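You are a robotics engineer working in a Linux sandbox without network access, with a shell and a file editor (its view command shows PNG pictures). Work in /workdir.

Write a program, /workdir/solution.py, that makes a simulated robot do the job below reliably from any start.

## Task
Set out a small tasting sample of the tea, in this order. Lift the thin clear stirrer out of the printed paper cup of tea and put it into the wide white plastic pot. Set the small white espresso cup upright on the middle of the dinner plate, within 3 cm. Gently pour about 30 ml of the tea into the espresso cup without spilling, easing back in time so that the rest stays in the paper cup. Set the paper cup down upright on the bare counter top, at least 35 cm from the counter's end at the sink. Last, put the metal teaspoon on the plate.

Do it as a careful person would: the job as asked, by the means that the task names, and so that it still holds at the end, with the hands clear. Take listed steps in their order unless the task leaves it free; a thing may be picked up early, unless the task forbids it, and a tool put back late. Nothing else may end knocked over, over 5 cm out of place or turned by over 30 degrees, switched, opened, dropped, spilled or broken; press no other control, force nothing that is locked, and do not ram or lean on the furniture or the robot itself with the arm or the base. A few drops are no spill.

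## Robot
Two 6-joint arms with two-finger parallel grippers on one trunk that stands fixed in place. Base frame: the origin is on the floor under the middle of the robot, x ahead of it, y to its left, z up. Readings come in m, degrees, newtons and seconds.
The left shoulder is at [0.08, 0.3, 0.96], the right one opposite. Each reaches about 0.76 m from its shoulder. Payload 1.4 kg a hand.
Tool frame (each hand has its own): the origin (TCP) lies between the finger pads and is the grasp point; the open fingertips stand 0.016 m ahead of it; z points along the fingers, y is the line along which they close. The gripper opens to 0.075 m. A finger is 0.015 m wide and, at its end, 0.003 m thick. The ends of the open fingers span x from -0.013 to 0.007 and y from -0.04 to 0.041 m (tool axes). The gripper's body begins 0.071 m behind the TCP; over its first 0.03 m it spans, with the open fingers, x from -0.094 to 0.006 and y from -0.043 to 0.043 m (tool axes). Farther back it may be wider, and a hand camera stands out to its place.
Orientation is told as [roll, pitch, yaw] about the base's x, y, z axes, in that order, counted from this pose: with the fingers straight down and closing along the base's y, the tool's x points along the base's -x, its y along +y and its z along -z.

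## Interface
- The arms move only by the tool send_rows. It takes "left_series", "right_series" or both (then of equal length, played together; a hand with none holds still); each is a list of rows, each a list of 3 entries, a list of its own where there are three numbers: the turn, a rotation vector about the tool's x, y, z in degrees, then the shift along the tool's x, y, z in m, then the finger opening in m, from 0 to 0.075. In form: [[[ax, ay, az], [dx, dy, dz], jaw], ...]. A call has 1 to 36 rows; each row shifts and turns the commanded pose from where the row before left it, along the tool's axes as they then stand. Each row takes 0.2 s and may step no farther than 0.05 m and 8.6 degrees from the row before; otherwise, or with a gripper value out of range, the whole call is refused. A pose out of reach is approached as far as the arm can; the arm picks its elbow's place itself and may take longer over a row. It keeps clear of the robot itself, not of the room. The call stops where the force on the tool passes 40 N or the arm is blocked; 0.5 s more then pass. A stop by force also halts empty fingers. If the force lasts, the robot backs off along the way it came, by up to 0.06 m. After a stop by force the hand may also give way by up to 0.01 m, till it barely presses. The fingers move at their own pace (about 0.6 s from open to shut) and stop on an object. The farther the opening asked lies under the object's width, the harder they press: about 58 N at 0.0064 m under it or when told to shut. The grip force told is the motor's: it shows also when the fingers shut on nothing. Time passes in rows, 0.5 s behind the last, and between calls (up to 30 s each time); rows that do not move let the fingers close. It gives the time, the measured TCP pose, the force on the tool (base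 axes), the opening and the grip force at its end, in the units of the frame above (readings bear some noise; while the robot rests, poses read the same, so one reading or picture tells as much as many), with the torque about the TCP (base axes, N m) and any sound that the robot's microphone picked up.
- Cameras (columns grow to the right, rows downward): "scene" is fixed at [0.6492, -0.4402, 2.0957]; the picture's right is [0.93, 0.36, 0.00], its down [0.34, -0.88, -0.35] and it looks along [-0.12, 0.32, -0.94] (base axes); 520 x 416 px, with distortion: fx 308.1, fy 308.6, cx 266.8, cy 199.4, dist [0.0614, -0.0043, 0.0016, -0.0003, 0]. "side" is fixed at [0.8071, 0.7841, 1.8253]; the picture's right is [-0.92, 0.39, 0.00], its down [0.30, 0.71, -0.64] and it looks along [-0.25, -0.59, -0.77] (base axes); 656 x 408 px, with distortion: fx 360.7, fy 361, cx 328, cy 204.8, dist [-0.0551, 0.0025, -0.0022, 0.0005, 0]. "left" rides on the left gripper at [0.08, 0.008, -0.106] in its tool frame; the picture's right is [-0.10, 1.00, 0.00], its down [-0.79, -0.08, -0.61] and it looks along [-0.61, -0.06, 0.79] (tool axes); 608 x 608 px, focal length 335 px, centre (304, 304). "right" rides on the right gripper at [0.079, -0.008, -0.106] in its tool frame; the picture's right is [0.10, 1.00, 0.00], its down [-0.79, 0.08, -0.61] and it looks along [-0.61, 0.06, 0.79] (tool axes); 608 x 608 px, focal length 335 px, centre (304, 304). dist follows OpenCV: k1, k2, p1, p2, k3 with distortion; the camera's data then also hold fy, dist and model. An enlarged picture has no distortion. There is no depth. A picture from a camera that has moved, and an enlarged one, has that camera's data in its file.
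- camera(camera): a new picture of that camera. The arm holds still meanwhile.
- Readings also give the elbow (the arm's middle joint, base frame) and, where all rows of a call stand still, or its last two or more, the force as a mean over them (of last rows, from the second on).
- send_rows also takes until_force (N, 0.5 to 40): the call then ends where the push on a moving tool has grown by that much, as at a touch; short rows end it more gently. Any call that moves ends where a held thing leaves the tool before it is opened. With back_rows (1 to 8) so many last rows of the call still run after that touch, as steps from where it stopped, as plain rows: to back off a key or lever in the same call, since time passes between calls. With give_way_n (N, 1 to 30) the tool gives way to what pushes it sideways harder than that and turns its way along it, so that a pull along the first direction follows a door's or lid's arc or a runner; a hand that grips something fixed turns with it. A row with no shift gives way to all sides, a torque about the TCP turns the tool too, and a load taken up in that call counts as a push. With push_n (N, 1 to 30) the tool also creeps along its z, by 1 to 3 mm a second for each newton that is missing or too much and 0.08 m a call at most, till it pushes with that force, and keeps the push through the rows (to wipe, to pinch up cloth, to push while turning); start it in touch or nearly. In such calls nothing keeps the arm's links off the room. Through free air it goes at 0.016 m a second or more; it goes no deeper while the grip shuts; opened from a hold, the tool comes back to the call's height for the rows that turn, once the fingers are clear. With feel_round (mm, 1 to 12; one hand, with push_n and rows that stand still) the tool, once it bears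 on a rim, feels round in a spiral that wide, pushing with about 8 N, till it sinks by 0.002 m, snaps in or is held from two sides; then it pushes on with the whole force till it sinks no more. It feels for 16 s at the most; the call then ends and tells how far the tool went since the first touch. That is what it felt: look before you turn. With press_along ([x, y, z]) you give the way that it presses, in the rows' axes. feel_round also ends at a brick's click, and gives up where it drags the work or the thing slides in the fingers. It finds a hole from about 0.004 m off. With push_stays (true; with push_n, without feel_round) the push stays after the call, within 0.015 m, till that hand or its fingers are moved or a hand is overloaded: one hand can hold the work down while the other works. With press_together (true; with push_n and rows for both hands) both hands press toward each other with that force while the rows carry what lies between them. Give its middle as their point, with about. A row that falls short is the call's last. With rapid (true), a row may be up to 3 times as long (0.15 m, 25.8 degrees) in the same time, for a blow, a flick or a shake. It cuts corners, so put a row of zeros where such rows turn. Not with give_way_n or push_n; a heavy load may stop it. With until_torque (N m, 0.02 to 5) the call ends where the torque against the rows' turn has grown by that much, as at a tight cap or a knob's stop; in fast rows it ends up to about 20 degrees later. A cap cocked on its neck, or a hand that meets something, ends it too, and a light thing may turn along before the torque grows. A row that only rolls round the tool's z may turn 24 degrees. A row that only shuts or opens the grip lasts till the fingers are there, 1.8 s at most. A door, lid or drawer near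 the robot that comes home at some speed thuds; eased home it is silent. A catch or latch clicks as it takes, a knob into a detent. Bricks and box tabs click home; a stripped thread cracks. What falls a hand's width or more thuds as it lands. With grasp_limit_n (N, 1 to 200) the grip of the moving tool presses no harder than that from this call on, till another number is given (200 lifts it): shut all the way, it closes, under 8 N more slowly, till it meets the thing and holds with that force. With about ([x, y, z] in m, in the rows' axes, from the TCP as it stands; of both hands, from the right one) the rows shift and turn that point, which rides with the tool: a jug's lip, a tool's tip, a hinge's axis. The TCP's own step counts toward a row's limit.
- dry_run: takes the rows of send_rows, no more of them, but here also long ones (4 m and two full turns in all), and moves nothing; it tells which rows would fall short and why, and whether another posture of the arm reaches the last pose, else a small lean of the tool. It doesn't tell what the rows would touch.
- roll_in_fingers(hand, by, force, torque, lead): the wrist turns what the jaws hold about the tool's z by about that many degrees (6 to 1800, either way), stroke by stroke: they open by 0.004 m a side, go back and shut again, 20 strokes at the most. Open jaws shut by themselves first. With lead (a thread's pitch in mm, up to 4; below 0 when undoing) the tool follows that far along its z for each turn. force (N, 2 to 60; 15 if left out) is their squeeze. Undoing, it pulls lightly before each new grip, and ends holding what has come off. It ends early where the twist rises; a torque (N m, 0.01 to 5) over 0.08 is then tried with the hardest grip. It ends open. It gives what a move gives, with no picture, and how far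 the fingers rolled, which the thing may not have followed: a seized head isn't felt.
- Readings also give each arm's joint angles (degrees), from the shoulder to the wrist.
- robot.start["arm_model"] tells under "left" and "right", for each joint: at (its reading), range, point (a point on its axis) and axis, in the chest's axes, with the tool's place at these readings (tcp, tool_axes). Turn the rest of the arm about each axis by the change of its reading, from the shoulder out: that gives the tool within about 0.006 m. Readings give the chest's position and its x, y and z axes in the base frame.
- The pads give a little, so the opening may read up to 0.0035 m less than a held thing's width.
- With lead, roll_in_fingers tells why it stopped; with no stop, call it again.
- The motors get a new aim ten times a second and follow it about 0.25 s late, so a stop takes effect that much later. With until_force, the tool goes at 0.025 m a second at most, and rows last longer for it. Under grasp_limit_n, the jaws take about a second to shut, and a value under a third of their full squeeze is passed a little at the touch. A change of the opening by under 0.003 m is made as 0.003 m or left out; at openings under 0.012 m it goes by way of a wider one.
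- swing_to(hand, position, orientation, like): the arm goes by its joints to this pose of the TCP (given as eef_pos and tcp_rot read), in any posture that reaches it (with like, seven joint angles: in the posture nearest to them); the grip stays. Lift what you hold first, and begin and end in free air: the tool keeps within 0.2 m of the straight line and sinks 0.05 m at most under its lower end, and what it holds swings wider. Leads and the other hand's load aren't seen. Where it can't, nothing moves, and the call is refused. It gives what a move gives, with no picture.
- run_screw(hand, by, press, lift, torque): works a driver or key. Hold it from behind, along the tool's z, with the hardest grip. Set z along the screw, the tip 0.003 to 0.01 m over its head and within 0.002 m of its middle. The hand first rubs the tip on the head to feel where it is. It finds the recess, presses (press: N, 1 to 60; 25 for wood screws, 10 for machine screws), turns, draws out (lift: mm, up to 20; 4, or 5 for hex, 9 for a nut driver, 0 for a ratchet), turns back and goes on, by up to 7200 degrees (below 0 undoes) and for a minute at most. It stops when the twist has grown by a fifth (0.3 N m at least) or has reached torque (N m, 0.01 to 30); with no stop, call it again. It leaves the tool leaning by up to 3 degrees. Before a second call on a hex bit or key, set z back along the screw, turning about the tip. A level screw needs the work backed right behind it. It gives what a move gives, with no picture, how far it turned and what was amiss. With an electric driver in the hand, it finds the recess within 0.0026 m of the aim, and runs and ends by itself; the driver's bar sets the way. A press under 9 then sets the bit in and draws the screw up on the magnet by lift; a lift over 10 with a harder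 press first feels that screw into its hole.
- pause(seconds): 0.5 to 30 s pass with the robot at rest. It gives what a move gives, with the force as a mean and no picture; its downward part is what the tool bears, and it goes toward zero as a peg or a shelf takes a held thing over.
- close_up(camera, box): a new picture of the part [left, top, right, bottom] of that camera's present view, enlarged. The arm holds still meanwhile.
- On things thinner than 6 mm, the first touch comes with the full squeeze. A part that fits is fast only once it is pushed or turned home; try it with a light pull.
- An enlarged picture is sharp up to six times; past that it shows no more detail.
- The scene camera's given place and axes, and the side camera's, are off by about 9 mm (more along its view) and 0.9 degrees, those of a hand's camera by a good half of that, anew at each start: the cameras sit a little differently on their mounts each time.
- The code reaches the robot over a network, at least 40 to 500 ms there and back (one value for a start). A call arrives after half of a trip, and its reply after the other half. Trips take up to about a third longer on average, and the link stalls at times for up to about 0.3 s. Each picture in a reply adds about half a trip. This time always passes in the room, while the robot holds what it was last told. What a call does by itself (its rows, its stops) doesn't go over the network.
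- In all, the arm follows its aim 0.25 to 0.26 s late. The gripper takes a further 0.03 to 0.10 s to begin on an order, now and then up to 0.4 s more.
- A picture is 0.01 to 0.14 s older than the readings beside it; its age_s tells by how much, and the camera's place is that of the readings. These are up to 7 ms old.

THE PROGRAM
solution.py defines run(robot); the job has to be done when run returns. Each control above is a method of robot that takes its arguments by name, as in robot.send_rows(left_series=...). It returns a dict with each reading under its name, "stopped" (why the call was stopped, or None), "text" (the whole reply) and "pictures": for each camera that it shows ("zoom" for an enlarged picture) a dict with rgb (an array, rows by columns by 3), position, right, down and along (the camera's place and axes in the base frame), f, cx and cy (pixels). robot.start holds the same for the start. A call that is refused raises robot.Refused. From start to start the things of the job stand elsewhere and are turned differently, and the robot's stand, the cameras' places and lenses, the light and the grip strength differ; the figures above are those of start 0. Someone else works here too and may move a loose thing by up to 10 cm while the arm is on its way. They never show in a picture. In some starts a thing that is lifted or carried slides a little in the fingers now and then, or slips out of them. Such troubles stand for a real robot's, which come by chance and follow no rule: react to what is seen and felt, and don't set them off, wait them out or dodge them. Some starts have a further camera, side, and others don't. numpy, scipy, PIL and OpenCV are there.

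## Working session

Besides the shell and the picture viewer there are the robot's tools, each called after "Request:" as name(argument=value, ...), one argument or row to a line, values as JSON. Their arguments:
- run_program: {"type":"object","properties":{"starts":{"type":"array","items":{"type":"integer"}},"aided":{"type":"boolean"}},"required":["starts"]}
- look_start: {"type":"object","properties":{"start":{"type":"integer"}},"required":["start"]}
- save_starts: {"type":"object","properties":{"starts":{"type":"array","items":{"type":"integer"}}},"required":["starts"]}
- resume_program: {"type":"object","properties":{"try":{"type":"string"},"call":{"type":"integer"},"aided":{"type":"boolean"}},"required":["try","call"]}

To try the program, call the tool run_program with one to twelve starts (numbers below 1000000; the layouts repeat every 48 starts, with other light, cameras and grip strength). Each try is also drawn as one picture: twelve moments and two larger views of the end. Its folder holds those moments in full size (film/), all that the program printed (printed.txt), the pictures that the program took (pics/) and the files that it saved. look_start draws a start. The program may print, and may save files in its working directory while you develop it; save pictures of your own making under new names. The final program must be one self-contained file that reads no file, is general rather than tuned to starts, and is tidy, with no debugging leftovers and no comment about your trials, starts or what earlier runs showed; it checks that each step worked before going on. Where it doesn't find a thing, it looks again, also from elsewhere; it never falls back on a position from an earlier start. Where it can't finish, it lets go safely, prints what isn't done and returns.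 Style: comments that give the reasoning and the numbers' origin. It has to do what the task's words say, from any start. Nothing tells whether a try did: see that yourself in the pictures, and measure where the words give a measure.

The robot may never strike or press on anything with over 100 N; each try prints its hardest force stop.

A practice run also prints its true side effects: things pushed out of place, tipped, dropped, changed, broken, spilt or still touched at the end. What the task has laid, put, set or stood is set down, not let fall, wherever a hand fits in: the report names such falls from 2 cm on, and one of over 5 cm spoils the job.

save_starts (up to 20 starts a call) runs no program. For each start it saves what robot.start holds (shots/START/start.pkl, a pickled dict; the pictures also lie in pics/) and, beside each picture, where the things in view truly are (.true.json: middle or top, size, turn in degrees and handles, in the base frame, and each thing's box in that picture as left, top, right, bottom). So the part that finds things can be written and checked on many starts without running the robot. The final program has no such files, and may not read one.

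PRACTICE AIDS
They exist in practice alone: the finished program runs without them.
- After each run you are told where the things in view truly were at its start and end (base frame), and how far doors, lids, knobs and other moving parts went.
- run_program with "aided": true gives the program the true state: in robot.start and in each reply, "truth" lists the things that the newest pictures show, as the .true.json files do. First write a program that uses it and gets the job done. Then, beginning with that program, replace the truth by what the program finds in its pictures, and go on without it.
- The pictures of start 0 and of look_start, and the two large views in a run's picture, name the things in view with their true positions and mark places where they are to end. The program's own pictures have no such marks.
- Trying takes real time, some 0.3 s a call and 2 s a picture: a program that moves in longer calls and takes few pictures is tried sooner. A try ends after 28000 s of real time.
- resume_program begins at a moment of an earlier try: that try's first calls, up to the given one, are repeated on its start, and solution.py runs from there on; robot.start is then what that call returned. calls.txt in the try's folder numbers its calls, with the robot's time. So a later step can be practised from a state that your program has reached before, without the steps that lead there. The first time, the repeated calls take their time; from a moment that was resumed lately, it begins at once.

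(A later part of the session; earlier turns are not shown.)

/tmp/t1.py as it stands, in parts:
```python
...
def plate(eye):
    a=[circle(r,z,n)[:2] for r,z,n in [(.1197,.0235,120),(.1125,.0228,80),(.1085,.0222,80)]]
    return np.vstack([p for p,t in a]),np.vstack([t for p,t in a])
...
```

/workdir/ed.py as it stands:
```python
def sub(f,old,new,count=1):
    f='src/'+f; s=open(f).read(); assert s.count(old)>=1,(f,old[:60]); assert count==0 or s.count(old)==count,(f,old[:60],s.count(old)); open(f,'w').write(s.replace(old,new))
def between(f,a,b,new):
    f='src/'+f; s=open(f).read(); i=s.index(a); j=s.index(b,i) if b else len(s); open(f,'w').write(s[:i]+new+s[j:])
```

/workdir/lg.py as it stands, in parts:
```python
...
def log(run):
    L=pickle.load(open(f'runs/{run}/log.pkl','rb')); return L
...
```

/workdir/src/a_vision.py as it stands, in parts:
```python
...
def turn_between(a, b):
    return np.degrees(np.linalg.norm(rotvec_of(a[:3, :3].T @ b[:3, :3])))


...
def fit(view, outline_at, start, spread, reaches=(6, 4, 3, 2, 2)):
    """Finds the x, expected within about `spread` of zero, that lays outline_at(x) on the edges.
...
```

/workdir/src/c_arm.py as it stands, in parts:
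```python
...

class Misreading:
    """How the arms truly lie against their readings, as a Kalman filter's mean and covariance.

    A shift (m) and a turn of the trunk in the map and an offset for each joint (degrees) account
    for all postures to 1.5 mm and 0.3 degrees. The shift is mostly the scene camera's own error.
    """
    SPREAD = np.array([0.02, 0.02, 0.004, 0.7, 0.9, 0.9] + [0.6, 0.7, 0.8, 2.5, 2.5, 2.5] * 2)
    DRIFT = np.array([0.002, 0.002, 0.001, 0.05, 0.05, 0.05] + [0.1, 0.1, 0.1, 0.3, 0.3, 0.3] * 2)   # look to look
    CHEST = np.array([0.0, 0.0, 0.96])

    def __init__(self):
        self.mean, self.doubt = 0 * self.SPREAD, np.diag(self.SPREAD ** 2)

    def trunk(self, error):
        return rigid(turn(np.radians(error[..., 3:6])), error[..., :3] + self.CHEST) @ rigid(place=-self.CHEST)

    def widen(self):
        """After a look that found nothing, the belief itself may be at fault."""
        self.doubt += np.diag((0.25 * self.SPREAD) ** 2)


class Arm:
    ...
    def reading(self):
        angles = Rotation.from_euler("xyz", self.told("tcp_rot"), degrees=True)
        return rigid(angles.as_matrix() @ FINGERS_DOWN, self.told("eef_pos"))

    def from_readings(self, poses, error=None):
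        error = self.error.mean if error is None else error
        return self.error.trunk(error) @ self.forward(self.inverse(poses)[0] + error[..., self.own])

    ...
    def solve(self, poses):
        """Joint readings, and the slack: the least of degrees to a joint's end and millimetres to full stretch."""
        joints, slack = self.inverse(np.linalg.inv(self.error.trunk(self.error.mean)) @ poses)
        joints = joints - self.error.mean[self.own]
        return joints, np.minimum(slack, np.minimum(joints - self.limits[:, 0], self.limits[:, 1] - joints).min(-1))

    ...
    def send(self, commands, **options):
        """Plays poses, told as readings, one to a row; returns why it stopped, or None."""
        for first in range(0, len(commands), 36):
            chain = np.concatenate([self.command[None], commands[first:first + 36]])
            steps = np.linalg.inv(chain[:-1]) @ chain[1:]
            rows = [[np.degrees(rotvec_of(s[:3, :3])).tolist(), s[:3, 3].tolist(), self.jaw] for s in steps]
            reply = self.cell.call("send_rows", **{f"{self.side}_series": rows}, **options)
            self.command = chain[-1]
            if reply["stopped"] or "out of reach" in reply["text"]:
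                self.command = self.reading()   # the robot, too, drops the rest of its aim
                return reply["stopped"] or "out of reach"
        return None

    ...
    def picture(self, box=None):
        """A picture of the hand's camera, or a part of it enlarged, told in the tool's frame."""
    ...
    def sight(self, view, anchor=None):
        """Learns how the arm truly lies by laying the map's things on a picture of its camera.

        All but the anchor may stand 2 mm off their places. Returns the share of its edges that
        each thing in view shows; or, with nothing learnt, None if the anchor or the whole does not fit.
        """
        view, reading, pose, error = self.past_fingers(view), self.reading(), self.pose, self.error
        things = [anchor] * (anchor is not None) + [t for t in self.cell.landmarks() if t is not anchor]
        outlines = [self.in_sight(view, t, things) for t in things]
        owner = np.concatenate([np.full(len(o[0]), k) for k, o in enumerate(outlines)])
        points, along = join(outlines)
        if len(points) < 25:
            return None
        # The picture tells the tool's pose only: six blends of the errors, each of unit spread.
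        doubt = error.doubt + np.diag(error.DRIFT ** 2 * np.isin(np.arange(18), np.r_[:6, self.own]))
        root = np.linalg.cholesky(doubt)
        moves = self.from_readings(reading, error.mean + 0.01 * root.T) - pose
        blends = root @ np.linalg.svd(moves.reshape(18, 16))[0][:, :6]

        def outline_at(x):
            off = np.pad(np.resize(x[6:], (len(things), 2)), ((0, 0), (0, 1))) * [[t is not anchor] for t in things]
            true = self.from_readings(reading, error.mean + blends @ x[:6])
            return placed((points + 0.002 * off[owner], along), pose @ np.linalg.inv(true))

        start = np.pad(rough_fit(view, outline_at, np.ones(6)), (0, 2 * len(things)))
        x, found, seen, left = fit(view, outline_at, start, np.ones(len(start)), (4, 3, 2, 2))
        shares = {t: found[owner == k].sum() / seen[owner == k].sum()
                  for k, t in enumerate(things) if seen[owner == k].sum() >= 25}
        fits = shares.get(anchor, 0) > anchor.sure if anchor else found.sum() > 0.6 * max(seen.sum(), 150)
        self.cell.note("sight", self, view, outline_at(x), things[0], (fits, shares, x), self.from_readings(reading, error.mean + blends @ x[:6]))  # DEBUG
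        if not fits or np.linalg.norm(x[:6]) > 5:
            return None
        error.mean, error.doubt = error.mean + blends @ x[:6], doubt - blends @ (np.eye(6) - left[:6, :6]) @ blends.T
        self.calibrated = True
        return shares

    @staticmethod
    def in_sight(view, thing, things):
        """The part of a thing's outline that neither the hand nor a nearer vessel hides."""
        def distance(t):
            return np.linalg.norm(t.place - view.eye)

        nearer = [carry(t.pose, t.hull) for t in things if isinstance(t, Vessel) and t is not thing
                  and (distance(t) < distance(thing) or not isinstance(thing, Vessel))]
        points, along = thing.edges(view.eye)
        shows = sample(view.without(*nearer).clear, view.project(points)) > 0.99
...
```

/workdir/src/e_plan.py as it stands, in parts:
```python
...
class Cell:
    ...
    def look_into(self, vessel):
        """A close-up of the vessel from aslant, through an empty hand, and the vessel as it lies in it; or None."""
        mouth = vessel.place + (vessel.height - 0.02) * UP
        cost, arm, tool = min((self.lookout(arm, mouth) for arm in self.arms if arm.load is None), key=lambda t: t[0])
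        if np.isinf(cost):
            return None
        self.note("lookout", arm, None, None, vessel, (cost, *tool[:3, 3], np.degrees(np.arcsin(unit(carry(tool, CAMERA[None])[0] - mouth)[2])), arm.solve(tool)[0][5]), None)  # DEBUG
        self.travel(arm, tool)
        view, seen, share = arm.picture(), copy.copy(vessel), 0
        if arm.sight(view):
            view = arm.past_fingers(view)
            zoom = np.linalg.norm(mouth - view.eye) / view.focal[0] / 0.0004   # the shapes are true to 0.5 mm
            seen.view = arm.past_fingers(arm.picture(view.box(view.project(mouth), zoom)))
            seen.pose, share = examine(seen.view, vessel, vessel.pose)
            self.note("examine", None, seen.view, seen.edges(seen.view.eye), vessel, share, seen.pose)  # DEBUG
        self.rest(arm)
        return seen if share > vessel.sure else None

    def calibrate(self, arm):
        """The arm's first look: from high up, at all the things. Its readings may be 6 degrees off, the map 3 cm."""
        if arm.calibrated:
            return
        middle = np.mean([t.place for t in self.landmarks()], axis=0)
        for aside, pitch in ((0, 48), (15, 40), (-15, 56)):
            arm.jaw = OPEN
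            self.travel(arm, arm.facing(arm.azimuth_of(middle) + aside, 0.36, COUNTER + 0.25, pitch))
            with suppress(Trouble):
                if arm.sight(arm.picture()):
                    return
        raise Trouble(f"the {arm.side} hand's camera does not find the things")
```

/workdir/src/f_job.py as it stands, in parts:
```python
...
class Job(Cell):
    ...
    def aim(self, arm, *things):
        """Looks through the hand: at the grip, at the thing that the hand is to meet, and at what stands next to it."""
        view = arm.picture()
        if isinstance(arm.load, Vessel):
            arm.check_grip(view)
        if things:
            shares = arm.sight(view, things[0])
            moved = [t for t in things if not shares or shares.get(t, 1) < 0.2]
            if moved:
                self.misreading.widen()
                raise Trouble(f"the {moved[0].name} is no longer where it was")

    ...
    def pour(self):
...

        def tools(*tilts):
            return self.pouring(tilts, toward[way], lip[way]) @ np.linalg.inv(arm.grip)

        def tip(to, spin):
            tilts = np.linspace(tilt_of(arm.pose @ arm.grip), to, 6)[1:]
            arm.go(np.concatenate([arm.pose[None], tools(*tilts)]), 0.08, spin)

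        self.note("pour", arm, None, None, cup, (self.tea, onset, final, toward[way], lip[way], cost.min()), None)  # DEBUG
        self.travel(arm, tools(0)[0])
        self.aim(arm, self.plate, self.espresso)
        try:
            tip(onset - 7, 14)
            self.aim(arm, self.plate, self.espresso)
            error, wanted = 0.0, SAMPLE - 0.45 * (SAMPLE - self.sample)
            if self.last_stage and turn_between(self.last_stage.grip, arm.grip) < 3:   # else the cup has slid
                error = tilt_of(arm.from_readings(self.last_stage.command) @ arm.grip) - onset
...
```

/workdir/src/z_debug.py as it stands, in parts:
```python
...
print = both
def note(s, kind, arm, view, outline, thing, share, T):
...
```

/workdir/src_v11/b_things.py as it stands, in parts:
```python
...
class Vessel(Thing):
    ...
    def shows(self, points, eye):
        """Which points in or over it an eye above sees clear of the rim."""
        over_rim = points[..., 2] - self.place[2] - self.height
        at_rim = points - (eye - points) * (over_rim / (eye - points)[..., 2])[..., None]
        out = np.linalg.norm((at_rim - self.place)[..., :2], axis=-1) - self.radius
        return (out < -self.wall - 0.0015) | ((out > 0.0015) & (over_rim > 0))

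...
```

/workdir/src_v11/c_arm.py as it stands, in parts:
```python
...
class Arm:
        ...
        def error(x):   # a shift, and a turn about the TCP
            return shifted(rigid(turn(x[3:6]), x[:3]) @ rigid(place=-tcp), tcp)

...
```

```bash
cd /workdir; cat dry.py; cat ts.py; cat ed.py; cat build.py
```

```text
"""dry run of the job's planning on a kinematic fake, with the truth in place of the pictures"""
import sys, time, traceback, numpy as np, importlib
import tools, fake
import solution as S
from solution import *
S.print=lambda *a: S.out(*a)
def dry(start, verbose=False):
    S.LINES.clear(); S.LOG.clear()
    T=tools.truth(start); rb=fake.Fake(start); job=S.Job(rb)
    def pos(n): t=T[n]; return np.array(t.get('centre',t.get('top')))
    cup=pos('paper cup'); 
    ey=T['espresso cup']['yaw']
    job.plate.pose=rigid(place=[*pos('dinner plate')[:2],.85]); job.pot.pose=rigid(place=[*pos('plastic pot')[:2],.85]); job.cup.pose=rigid(place=[*cup[:2],.85])
    job.espresso.pose=rigid(about(2,ey),[*(pos('espresso cup')-.01*heading(ey))[:2],.85])
    if 'teaspoon' in T: job.spoon.pose=rigid(about(2,T['teaspoon']['yaw']),[*pos('teaspoon')[:2],.85])
    else: return 'nospoon'
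    job.stirrer.pose=rigid(about(2,-38.)@about(1,28.),job.cup.place+[0,0,.005]-.02*heading(-38.)); job.stirrer.vessel=job.cup
    for t in job.standing(): t.seen=True
    job.tea=75.
    chart=job.overhead.chart(); job.front,job.end=counter_edges(chart,job.plate)
    room=bare_room(chart,job.front,job.end); job.bare=np.dstack([chart.ground[...,:2],room])[::8,::8].reshape(-1,3)
    job.locate=lambda *a,**k:None
    end=job.end; job.end=-9.
    job.aim=lambda *a,**k:None
    def find():
        if np.linalg.norm((job.stirrer.place-job.pot.place)[:2])<.04: job.stirrer.vessel=job.pot
    def survey():
        loaded=next((a for a in job.arms if a.load is not None),None)
        for a in job.arms:
            if a is not loaded: job.rest(a)
        if loaded is None: find()
        else: job.step_aside(loaded,job.pot if loaded.load is job.stirrer else job.plate,.03)
        if job.unread: job.sample,job.unread=job.contents(job.espresso),False
    job.survey=survey
    def contents(v):
        job.look_into(v)
        return 70. if v is job.cup else 17. if job.sample==0 else 30.
    job.contents=contents
    def cal(arm):
        if arm.calibrated: return
        middle=np.mean([t.place for t in job.landmarks()],axis=0); arm.jaw=OPEN
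        job.travel(arm,arm.facing(arm.azimuth_of(middle),.36,COUNTER+.25,48)); arm.calibrated=True
    job.calibrate=cal
    def first():
        for a in job.arms: job.rest(a)
        job.end=end; job.calibrate(job.arms[0])
    job.first_survey=first
    for a in job.arms:
        a.sight=lambda *x:False; a.picture=lambda:None
        a.holding=lambda a=a:a.load is not None
        a.touch_down=lambda goal,a=a:a.slide(goal,.04)
    t0=time.time(); res='ok'
    try: job.work()
    except Exception as e: res=traceback.format_exc() if not isinstance(e,Trouble) else str(e)
    info=[l.strip() for l in S.LINES if l.startswith(('  plan','While','  pour')) or 'lookout' in l or ' pour ' in l]
    if verbose: print('\n'.join(S.LINES))
    return '%s | sim %.0f s, %d calls, cpu %.0f s\n     '%(res,rb.r['time_s'],rb.calls,time.time()-t0)+'\n     '.join(info)
print=S._print
if __name__=='__main__':
    ss=[int(a) for a in sys.argv[1:]]
    for s in ss or [s for s in tools.starts() if s<48]: print(s,dry(s,len(ss)==1),flush=True)
"""the logged sightings, in order, through the present filter"""
import sys,os,pickle,tools,lg,fake,time,numpy as np
import solution as S
from solution import *
print=S._print
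def go(run):
    start=int(run.split('start')[1]); L=lg.log(run); C=pickle.load(open(f'runs/{run}/ctx.pkl','rb')); job=S.Job(fake.Fake(start))
    T={t.name:t for t in (job.plate,job.pot,job.cup,job.espresso,job.spoon,job.stirrer)}; os.makedirs(f'/workdir/rp/{run}',exist_ok=True); os.chdir(f'/workdir/rp/{run}'); last=None
    for c in C:
        n=c['n']
        if n==last: continue
        last=n; arm=job.arms[c['side']=='left']; job.readings=L[n][3]; S.LOG[:]=[0]*(n+1); S.LINES.clear()
        for a in job.arms: a.load=a.grip=None
        for k,t in T.items(): t.pose=c['things'].get(k); t.seen=t.pose is not None
        arm.load,arm.grip=T.get(c['load']),c['grip']
        job.call=lambda *a,**k:{'pictures':{c['side']:lg.pic(L,n)}}
        v=arm.picture(); t0=time.time()
        if isinstance(arm.load,Vessel): arm.check_grip(v); S.LINES.clear()
        r=arm.sight(v,T[c['anchor']] if c['doubt']<.02 else None)
        if not r and c['doubt']>.006: job.misreading.widen()
        print(c['side'][0],(c['load'] or '-')[:5].ljust(5),(S.LINES or ['none'])[0].replace("'",''),'| old',c['ok'] and ((c['after'][:3,3]-arm.pose[:3,3])*1000).round(),c['ok'] and round(turn_between(c['after'],arm.pose),1),'%.1fs'%(time.time()-t0))
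    print(run,job.misreading.mean.round(3)); os.chdir('/workdir')
for r in sys.argv[1:]: go(r)
def sub(f,old,new,count=1):
    f='src/'+f; s=open(f).read(); assert s.count(old)>=1,(f,old[:60]); assert count==0 or s.count(old)==count,(f,old[:60],s.count(old)); open(f,'w').write(s.replace(old,new))
def between(f,a,b,new):
    f='src/'+f; s=open(f).read(); i=s.index(a); j=s.index(b,i) if b else len(s); open(f,'w').write(s[:i]+new+s[j:])
import glob,sys
final=len(sys.argv)>1 and sys.argv[1]=='final'
s=''.join(open(f).read() for f in sorted(glob.glob('src/[a-g]_*.py')))
if final: s=''.join(l for l in s.splitlines(True) if '# DEBUG' not in l)
else: s+=open('src/z_debug.py').read()
open('solution.py','w').write(s); print(len(s.splitlines()),'lines')
```

```bash
cd /workdir && cat > t.py <<'EOF'
from ed import *
sub('c_arm.py','''        All but the anchor may stand 2 mm off their places. Returns the share of its edges that
        each thing in view shows; or, with nothing learnt, None if the anchor or the whole does not fit.
''','''        All but the anchor may stand 2 mm off their places. Nothing is learnt unless the anchor fits,
        or with none in view the whole. Tells that, and the share of its edges that each thing in view shows.
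''')
sub('c_arm.py','''        if len(points) < 25:
            return None
''','''        if len(points) < 25:
            return Sighting(False, {})
''')
between('c_arm.py','        fits = shares.get(anchor, 0)','    @staticmethod\n    def in_sight','''        fits = shares[anchor] > anchor.sure if anchor in shares else found.sum() > 0.6 * max(seen.sum(), 150)
        fits = fits and np.linalg.norm(x[:6]) < 5
        self.cell.note("sight", self, view, outline_at(x), things[0], (fits, shares, x), self.from_readings(reading, error.mean + blends @ x[:6]))  # DEBUG
        if fits:
            error.mean = error.mean + blends @ x[:6]
            error.doubt = doubt - blends @ (np.eye(6) - left[:6, :6]) @ blends.T
            self.calibrated = True
        return Sighting(fits, shares)

''')
sub('c_arm.py','''class Misreading:''','''Sighting = namedtuple("Sighting", "fits shares")


class Misreading:''')
sub('e_plan.py','        if arm.sight(view):\n','        if arm.sight(view).fits:\n')
sub('e_plan.py','if arm.sight(arm.picture()):','if arm.sight(arm.picture()).fits:')
sub('f_job.py','''            shares = arm.sight(view, things[0])
            moved = [t for t in things if not shares or shares.get(t, 1) < 0.2]
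''','''            fits, shares = arm.sight(view, things[0])
            moved = [t for t in things if t in shares and (shares[t] < 0.2 or t is things[0] and not fits)]
''')
sub('c_arm.py','''            if reply["stopped"] or "out of reach" in reply["text"]:
                self.command = self.reading()   # the robot, too, drops the rest of its aim
                return reply["stopped"] or "out of reach"
''','''            # The joints' give explains 2 cm and 3 degrees; beyond that the robot has dropped the rest of its aim.
            short = np.linalg.norm((self.command - self.reading())[:3, 3]) > 0.035 or turn_between(self.command, self.reading()) > 6
            if reply["stopped"] or short or "out of reach" in reply["text"]:
                self.command = self.reading()
                return reply["stopped"] or "out of reach"
''')
EOF
python t.py && sed -i 's/a.sight=lambda \*x:False/a.sight=lambda *x:Sighting(False,{})/' dry.py && sed -i 's/r=arm.sight(v,T\[c\[.anchor.\]\] if c\[.doubt.\]<.02 else None)/r=arm.sight(v,T[c["anchor"]] if c["doubt"]<.02 else None).fits/' ts.py && python build.py && grep -n "sight" ts.py && time python dry.py 0 4 21 23 25 28 32 36 38 41
```

```text
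1851 lines
1:"""the logged sightings, in order, through the present filter"""
19:        r=arm.sight(v,T[c["anchor"]] if c["doubt"]<.02 else None).fits
0 ok | sim 205 s, 69 calls, cpu 2 s
     plan stirrer right 0.51 az -38.0 pitch 35.0
     plan espresso cup right 0.48 az -25.0 pitch 32.0
     28 lookout [  0.45   0.5   -0.43   1.05  50.97 -65.04]
     plan paper cup right 0.73 az -22.0 pitch 30.0
     35 pour [ 70.    57.62  65.75 277.5  -65.     0.65]
     42 lookout [  1.14   0.5   -0.14   1.21  48.33 -98.16]
     44 pour [ 70.    62.14  65.75 277.5  -65.     0.65]
     51 lookout [  1.14   0.5   -0.14   1.21  48.33 -98.16]
     plan teaspoon right 0.75 az -30.0 pitch 45.0
4 ok | sim 241 s, 82 calls, cpu 3 s
     plan stirrer right 1.22 az -8.0 pitch 20.0
     plan espresso cup left 1.67 az -60.0 pitch 28.0
     30 lookout [ 0.46  0.65 -0.1   1.05 50.47 67.55]
     plan paper cup left 2.37 az -38.0 pitch 25.0
     37 pour [70.   57.62 65.75 75.   75.    1.5 ]
     44 lookout [ 1.12  0.6   0.01  1.21 48.64 98.16]
     46 pour [70.   62.14 65.75 75.   75.    1.47]
     53 lookout [ 1.12  0.6   0.01  1.21 48.64 98.16]
     plan teaspoon right inf az 59.0 pitch 60.0
     plan teaspoon left 1.6 az -15.0 pitch 40.0
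21 ok | sim 203 s, 70 calls, cpu 2 s
     plan stirrer right 0.43 az -38.0 pitch 35.0
     plan espresso cup right 0.78 az 53.0 pitch 32.0
     29 lookout [  0.44   0.51  -0.39   1.05  52.64 -65.04]
     plan paper cup right 1.41 az -15.0 pitch 30.0
     36 pour [70.   57.62 65.75 97.5  75.    1.32]
     43 lookout [  0.95   0.58  -0.11   1.09  49.7  -97.58]
     45 pour [70.   62.14 65.75 97.5  75.    1.27]
     52 lookout [  0.95   0.58  -0.11   1.09  49.7  -97.58]
     plan teaspoon right 1.12 az -28.0 pitch 40.0
23 ok | sim 209 s, 70 calls, cpu 3 s
     plan stirrer right 0.44 az -30.0 pitch 28.0
     plan espresso cup right 1.53 az -21.0 pitch 28.0
     29 lookout [ 0.44  0.51 -0.39  1.05 52.61 65.04]
     plan paper cup right 1.67 az -15.0 pitch 25.0
     36 pour [ 70.    57.62  65.75 285.   -70.     1.09]
     43 lookout [  1.07   0.55  -0.09   1.17  49.04 -98.16]
     45 pour [ 70.    62.14  65.75 285.   -70.     1.08]
     52 lookout [  1.07   0.55  -0.09   1.17  49.04 -98.16]
     plan teaspoon right 1.23 az -8.0 pitch 40.0
25 ok | sim 200 s, 70 calls, cpu 2 s
     plan stirrer right 0.38 az -38.0 pitch 35.0
     plan espresso cup right 0.58 az -3.0 pitch 32.0
     29 lookout [  0.44   0.51  -0.39   1.05  52.62 -65.04]
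     plan paper cup right 1.34 az -15.0 pitch 30.0
     36 pour [70.   57.62 65.75 97.5  75.    1.25]
     43 lookout [ 0.99  0.64 -0.02  1.09 48.66 97.58]
     45 pour [70.   62.14 65.75 97.5  75.    1.2 ]
     52 lookout [ 0.99  0.64 -0.02  1.09 48.66 97.58]
     plan teaspoon right 0.99 az -20.0 pitch 40.0
28 ok | sim 238 s, 82 calls, cpu 4 s
     plan stirrer right 1.01 az -8.0 pitch 20.0
     plan espresso cup left 1.75 az -51.0 pitch 28.0
     30 lookout [  0.44   0.59  -0.05   1.05  52.5  -66.71]
     plan paper cup left 2.16 az -30.0 pitch 25.0
     37 pour [ 70.    57.62  65.75 270.   -80.     1.64]
     44 lookout [ 1.21  0.59  0.02  1.21 47.06 98.16]
     46 pour [ 70.    62.14  65.75 270.   -80.     1.61]
     53 lookout [ 1.21  0.59  0.02  1.21 47.06 98.16]
     plan teaspoon right inf az 71.0 pitch 60.0
     plan teaspoon left 1.87 az -75.0 pitch 40.0
32 ok | sim 218 s, 71 calls, cpu 2 s
     plan stirrer right 0.73 az -16.0 pitch 35.0
     plan espresso cup left 1.61 az -61.0 pitch 28.0
     30 lookout [  0.45   0.47  -0.09   1.05  50.73 -65.04]
     plan paper cup left 1.97 az -38.0 pitch 25.0
     37 pour [ 70.    57.62  65.75 262.5  -75.     1.45]
     44 lookout [  1.09   0.61   0.14   1.09  47.44 -98.43]
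     46 pour [ 70.    62.14  65.75 262.5  -75.     1.43]
     53 lookout [  1.09   0.61   0.14   1.09  47.44 -98.43]
     plan teaspoon left 2.02 az -15.0 pitch 40.0
36 ok | sim 203 s, 70 calls, cpu 3 s
     plan stirrer right 0.33 az -38.0 pitch 35.0
     plan espresso cup right 1.22 az 8.0 pitch 28.0
     29 lookout [  0.44   0.51  -0.39   1.05  52.62 -65.04]
     plan paper cup right 1.74 az -15.0 pitch 25.0
     36 pour [ 70.    57.62  65.75 285.   -75.     1.16]
     43 lookout [ 1.08  0.57 -0.05  1.21 49.8  98.16]
     45 pour [ 70.    62.14  65.75 285.   -75.     1.14]
     52 lookout [ 1.08  0.57 -0.05  1.21 49.8  98.16]
     plan teaspoon right 1.36 az -1.0 pitch 40.0
38 ok | sim 211 s, 70 calls, cpu 4 s
     plan stirrer right 0.36 az -30.0 pitch 35.0
     plan espresso cup right 1.3 az 56.0 pitch 28.0
     29 lookout [ 0.39  0.52 -0.34  1.05 49.84  0.  ]
     plan paper cup right 1.66 az -8.0 pitch 25.0
     36 pour [ 70.    57.62  65.75 292.5  -75.     1.08]
     43 lookout [  0.93   0.57  -0.05   1.09  50.21 -97.37]
     45 pour [ 70.    62.14  65.75 292.5  -75.     1.06]
     52 lookout [  0.93   0.57  -0.05   1.09  50.21 -97.37]
     plan teaspoon right 1.52 az -60.0 pitch 40.0
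41 ok | sim 232 s, 81 calls, cpu 4 s
     plan stirrer right 0.53 az -38.0 pitch 35.0
     plan espresso cup right 1.38 az 15.0 pitch 28.0
     29 lookout [  0.45   0.5   -0.43   1.05  50.99 -65.04]
     plan paper cup right 1.92 az -22.0 pitch 25.0
     36 pour [70.   57.62 65.75 90.   75.    1.37]
     43 lookout [ 1.5   0.55 -0.09  1.21 43.89 98.16]
     45 pour [70.   62.14 65.75 90.   75.    1.36]
     52 lookout [ 1.5   0.55 -0.09  1.21 43.89 98.16]
     plan teaspoon right inf az -88.0 pitch 70.0
     plan teaspoon right 2.17 az -30.0 pitch 40.0
real	0m30.241s
user	0m29.276s
sys	0m1.195s
```

```bash
cd /workdir && cat > t2.py <<'EOF'
# how far does the reading lie from the command in past runs?
import glob,re,numpy as np
for f in sorted(glob.glob('runs/011_*/calls.txt'))[:1]:
    print(open(f).read()[:1500])
import lg
L=lg.log('011_start16')
for e in L[:12]:
    if e[0]=='send_rows': print(e[2]['text']); break
EOF
python t2.py; cat lg.py; cat fake.py
```

```text
1 1.9 s send_rows
2 5.1 s send_rows
3 6.9 s send_rows
4 10.5 s send_rows
5 10.8 s camera
6 11.5 s close_up
7 12.1 s close_up
8 12.7 s camera
9 13.2 s close_up
10 13.8 s camera
11 14.3 s close_up
12 14.8 s camera
13 15.4 s close_up
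14 15.9 s close_up
15 16.4 s camera
16 16.9 s close_up
17 17.5 s close_up
18 17.9 s close_up
19 18.3 s close_up
20 18.8 s close_up
21 23.1 s close_up
22 23.9 s camera
23 28.4 s send_rows
24 28.7 s camera
25 31.6 s send_rows
26 31.9 s camera
27 34.3 s send_rows
28 34.6 s camera
29 37.2 s send_rows
30 37.5 s camera
31 39.2 s send_rows
32 40.6 s send_rows
33 45.8 s send_rows
34 48.9 s send_rows
35 52.4 s send_rows
36 52.7 s camera
37 55.0 s send_rows
38 56.5 s send_rows
39 59.1 s send_rows
40 60.5 s send_rows
41 61.7 s send_rows
42 63.9 s send_rows
43 65.5 s send_rows
44 69.7 s send_rows
45 70.0 s close_up
46 70.5 s close_up
47 70.9 s close_up
48 71.4 s close_up
49 71.9 s close_up
50 72.6 s camera
51 79.0 s send_rows
52 79.3 s camera
53 81.9 s send_rows
54 82.2 s camera
55 83.9 s send_rows
56 86.1 s send_rows
57 86.3 s camera
58 88.1 s send_rows
59 90.3 s send_rows
60 92.3 s send_rows
61 92.6 s camera
62 96.0 s send_rows
63 96.4 s camera
64 99.0 s send_rows
65 99.3 s camera
66 103.4 s send_rows
67 105.7 s send_rows
68 107.1 s send_rows
69 108.5 s send_rows
70 109.7 s send_rows
71 111.9 s send_rows
72 113.8 s send_rows
73 118.2 s send_rows
74 118.5 s close_up
75 119.0 s close_up
76 119.5 s close_up
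77 120.0 s close_up
78 120.6 s close_up
79 121.5 s came
time_s: 1.7
left_eef_pos: [0.4005, 0.2988, 0.89]
left_tcp_rot: [0.4, -0.5, -0.8]
left_contact_force: [-0.6, -0.3, 0.7]
left_ft_torque: [-0.01, 0.02, -0.02]
left_gripper_width: 0.075
left_gripper_force: 0.1
left_joint angles: [0.4, 26.7, 0.0, 92.0, 60.8, 90.4, -0.4]
left_elbow: [0.199, 0.2991, 1.1962]
right_eef_pos: [0.1795, -0.6257, 0.9659]
right_tcp_rot: [-0.6, 0.2, -0.4]
right_contact_force: [0.0, 1.6, -2.4]
right_ft_torque: [-0.03, -0.03, -0.05]
right_gripper_width: 0.075
right_gripper_force: 0.1
right_joint angles: [-63.2, 20.1, 0.0, 84.2, 75.3, 90.4, -62.8]
right_elbow: [0.1097, -0.399, 1.208]
right joints allow a turn about the tool's z of: [190.0, -50.0]
chest position: [-0.0, 0.0001, 0.9601]
chest axes: [[1.0, 0.0, 0.0], [0.0, 1.0, 0.0], [0.0, 0.0, 1.0]]
"""access to the logs of dev runs"""
import pickle, cv2, numpy as np, glob
def log(run):
    L=pickle.load(open(f'runs/{run}/log.pkl','rb')); return L
def pic(L,n):
    p=dict(next(iter(L[n][2]['pictures'].values()))); p['rgb']=cv2.imdecode(p['rgb'],1); return p
"""kinematic stand-in for the robot: catches exceptions and infeasible poses without pictures"""
import numpy as np, copy
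from tools import *
class Fake:
    class Refused(Exception): pass
    def __init__(s,start):
        s.start=load(start); s.r={k:v for k,v in s.start.items() if k!='pictures'}; s.r['text']=''; s.rows=0; s.calls=0
    def send_rows(s,**kw):
        for h in ('left','right'):
            if h+'_series' not in kw: continue
            p,R=pose(s.r,h); rows=kw[h+'_series']; assert 1<=len(rows)<=36
            for a,d,j in rows:
                if np.linalg.norm(a)>8.6 or np.linalg.norm(d)>.05 or not 0<=j<=.075: raise s.Refused(str((a,d,j)))
                p=p+R@d; R=R@Rot.from_rotvec(a,degrees=True).as_matrix()
            s.r=dict(s.r); s.r[h+'_eef_pos']=p.round(5).tolist(); s.r[h+'_tcp_rot']=Rot.from_matrix(R@R0).as_euler('xyz',degrees=True).round(3).tolist(); s.r[h+'_gripper_width']=j
        s.r['time_s']+=.2*len(rows)+.8; s.calls+=1
        return s.r
    def pause(s,seconds): return s.r
    def camera(s,camera): return {'pictures':{camera:s.start['pictures'][camera]},'stopped':None,'text':''}
    def close_up(s,camera,box): return {'pictures':{'zoom':s.start['pictures'][camera]},'stopped':None,'text':''}
```

```bash
cd /workdir && cat > t.py <<'EOF'
from ed import *
sub('f_job.py','''(self.tea, onset, final, toward[way], lip[way], cost.min()), None)''','''(self.tea, onset, final, toward[way], lip[way], cost.min(), arm.solve(tools(0, onset / 2, onset - 7, final + 2))[1].min(), 1000 * np.linalg.norm((self.plate.place - arm.root)[:2]), 1000 * np.linalg.norm((self.espresso.place - self.plate.place)[:2])), None)''')
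EOF
python t.py; python build.py; (python dry.py 0 1 3 4 5 6 7 8 9 10 11 12 13 14 15 16 17 18 19 20 21 22 23 > dryA.txt &  python dry.py 24 25 26 27 28 29 30 31 32 33 34 35 36 37 38 39 40 41 42 43 44 45 47 > dryB.txt; wait); cat dryA.txt dryB.txt | awk '/^[0-9]+ /{s=$1" "$2; n=0} / pour /{if(n++==0) print s, $0}' | sed 's/  */ /g' | sort -k12 -n | cut -c1-110
```

```text
1851 lines
4 ok 37 pour [ 70. 57.62 65.75 75. 75. 1.5 4.43 717.6 11.99]
32 ok 37 pour [ 70. 57.62 65.75 262.5 -75. 1.45 5.34 707.58 0.01]
41 ok 36 pour [ 70. 57.62 65.75 90. 75. 1.37 6.97 712.03 5.97]
28 ok 37 pour [ 70. 57.62 65.75 270. -80. 1.64 7.56 720.02 12. ]
23 ok 36 pour [ 70. 57.62 65.75 285. -70. 1.09 8.03 695.92 0.03]
21 ok 36 pour [ 70. 57.62 65.75 97.5 75. 1.32 8.3 687.1 0.01]
25 ok 36 pour [ 70. 57.62 65.75 97.5 75. 1.25 10.1 686.49 0.03]
34 ok 36 pour [ 70. 57.62 65.75 277.5 -70. 1. 10.45 677.61 0.03]
36 ok 36 pour [ 70. 57.62 65.75 285. -75. 1.16 12.59 699.92 0.01]
19 ok 37 pour [ 70. 57.62 65.75 270. -75. 1.12 14.25 681.63 0.01]
8 ok 36 pour [ 70. 57.62 65.75 277.5 -65. 0.71 15.08 663.73 0.01]
38 ok 36 pour [ 70. 57.62 65.75 292.5 -75. 1.08 15.65 696.71 0.01]
0 ok 35 pour [ 70. 57.62 65.75 277.5 -65. 0.65 17.66 662.21 0.02]
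14 ok 36 pour [ 70. 57.62 65.75 90. 65. 0.64 18.01 659.21 0.02]
20 ok 36 pour [ 70. 57.62 65.75 285. -65. 0.64 18.49 661.03 0.01]
33 ok 36 pour [ 70. 57.62 65.75 285. -65. 0.59 20.8 655.95 0. ]
29 ok 36 pour [ 70. 57.62 65.75 97.5 70. 0.75 21.21 666.1 0.01]
10 ok 36 pour [ 70. 57.62 65.75 90. 65. 0.57 22.57 653.43 0.01]
27 ok 36 pour [ 70. 57.62 65.75 90. 60. 0.47 23.15 643. 0.01]
22 ok 36 pour [ 70. 57.62 65.75 277.5 -60. 0.46 23.37 642.25 0.01]
3 ok 36 pour [ 70. 57.62 65.75 285. -65. 0.53 26.19 650.66 0. ]
16 ok 35 pour [ 70. 57.62 65.75 82.5 65. 0.52 27.08 649.15 0.02]
43 ok 36 pour [ 70. 57.62 65.75 97.5 60. 0.41 28.67 636.47 0.02]
42 ok 36 pour [ 70. 57.62 65.75 90. 65. 0.5 29.2 646.45 0.03]
13 ok 36 pour [ 70. 57.62 65.75 97.5 65. 0.5 29.45 647.02 0.01]
6 ok 36 pour [ 70. 57.62 65.75 277.5 -65. 0.5 30.53 647.55 0.02]
44 ok 36 pour [ 70. 57.62 65.75 82.5 55. 0.33 32.54 604.18 0.02]
30 ok 36 pour [ 70. 57.62 65.75 82.5 55. 0.29 33.94 532.3 0.02]
39 ok 36 pour [ 70. 57.62 65.75 285. -60. 0.38 34.13 630.96 0.01]
11 ok 36 pour [ 70. 57.62 65.75 82.5 55. 0.29 34.76 542.49 0.02]
40 ok 36 pour [ 70. 57.62 65.75 82.5 55. 0.33 34.87 610.65 0.01]
37 ok 36 pour [ 70. 57.62 65.75 277.5 -55. 0.34 34.9 607.11 0. ]
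45 ok 36 pour [ 70. 57.62 65.75 285. -55. 0.33 35.59 611. 0.02]
12 ok 36 pour [ 70. 57.62 65.75 292.5 -55. 0.33 36.13 608.68 0.01]
47 ok 36 pour [ 70. 57.62 65.75 82.5 55. 0.32 36.68 607.78 0.01]
9 ok 36 pour [ 70. 57.62 65.75 82.5 55. 0.29 36.72 581.6 0.01]
5 ok 36 pour [ 70. 57.62 65.75 292.5 -60. 0.36 36.95 623.81 0.01]
1 ok 36 pour [ 70. 57.62 65.75 285. -60. 0.35 37.03 619.68 0.01]
31 ok 36 pour [ 70. 57.62 65.75 292.5 -60. 0.37 37.33 627.82 0.02]
24 ok 36 pour [ 70. 57.62 65.75 285. -55. 0.31 37.62 604.17 0.01]
35 ok 36 pour [ 70. 57.62 65.75 90. 60. 0.36 38.21 626.07 0.03]
26 ok 36 pour [ 70. 57.62 65.75 285. -55. 0.29 38.32 589.18 0.01]
18 ok 36 pour [ 70. 57.62 65.75 82.5 55. 0.29 38.61 586.93 0.02]
15 ok 36 pour [ 70. 57.62 65.75 75. 55. 0.31 38.77 600.65 0.02]
17 ok 36 pour [ 70. 57.62 65.75 82.5 55. 0.29 38.81 589.59 0.01]
7 ok 36 pour [ 70. 57.62 65.75 90. 55. 0.3 40.37 594.65 0.01]
```

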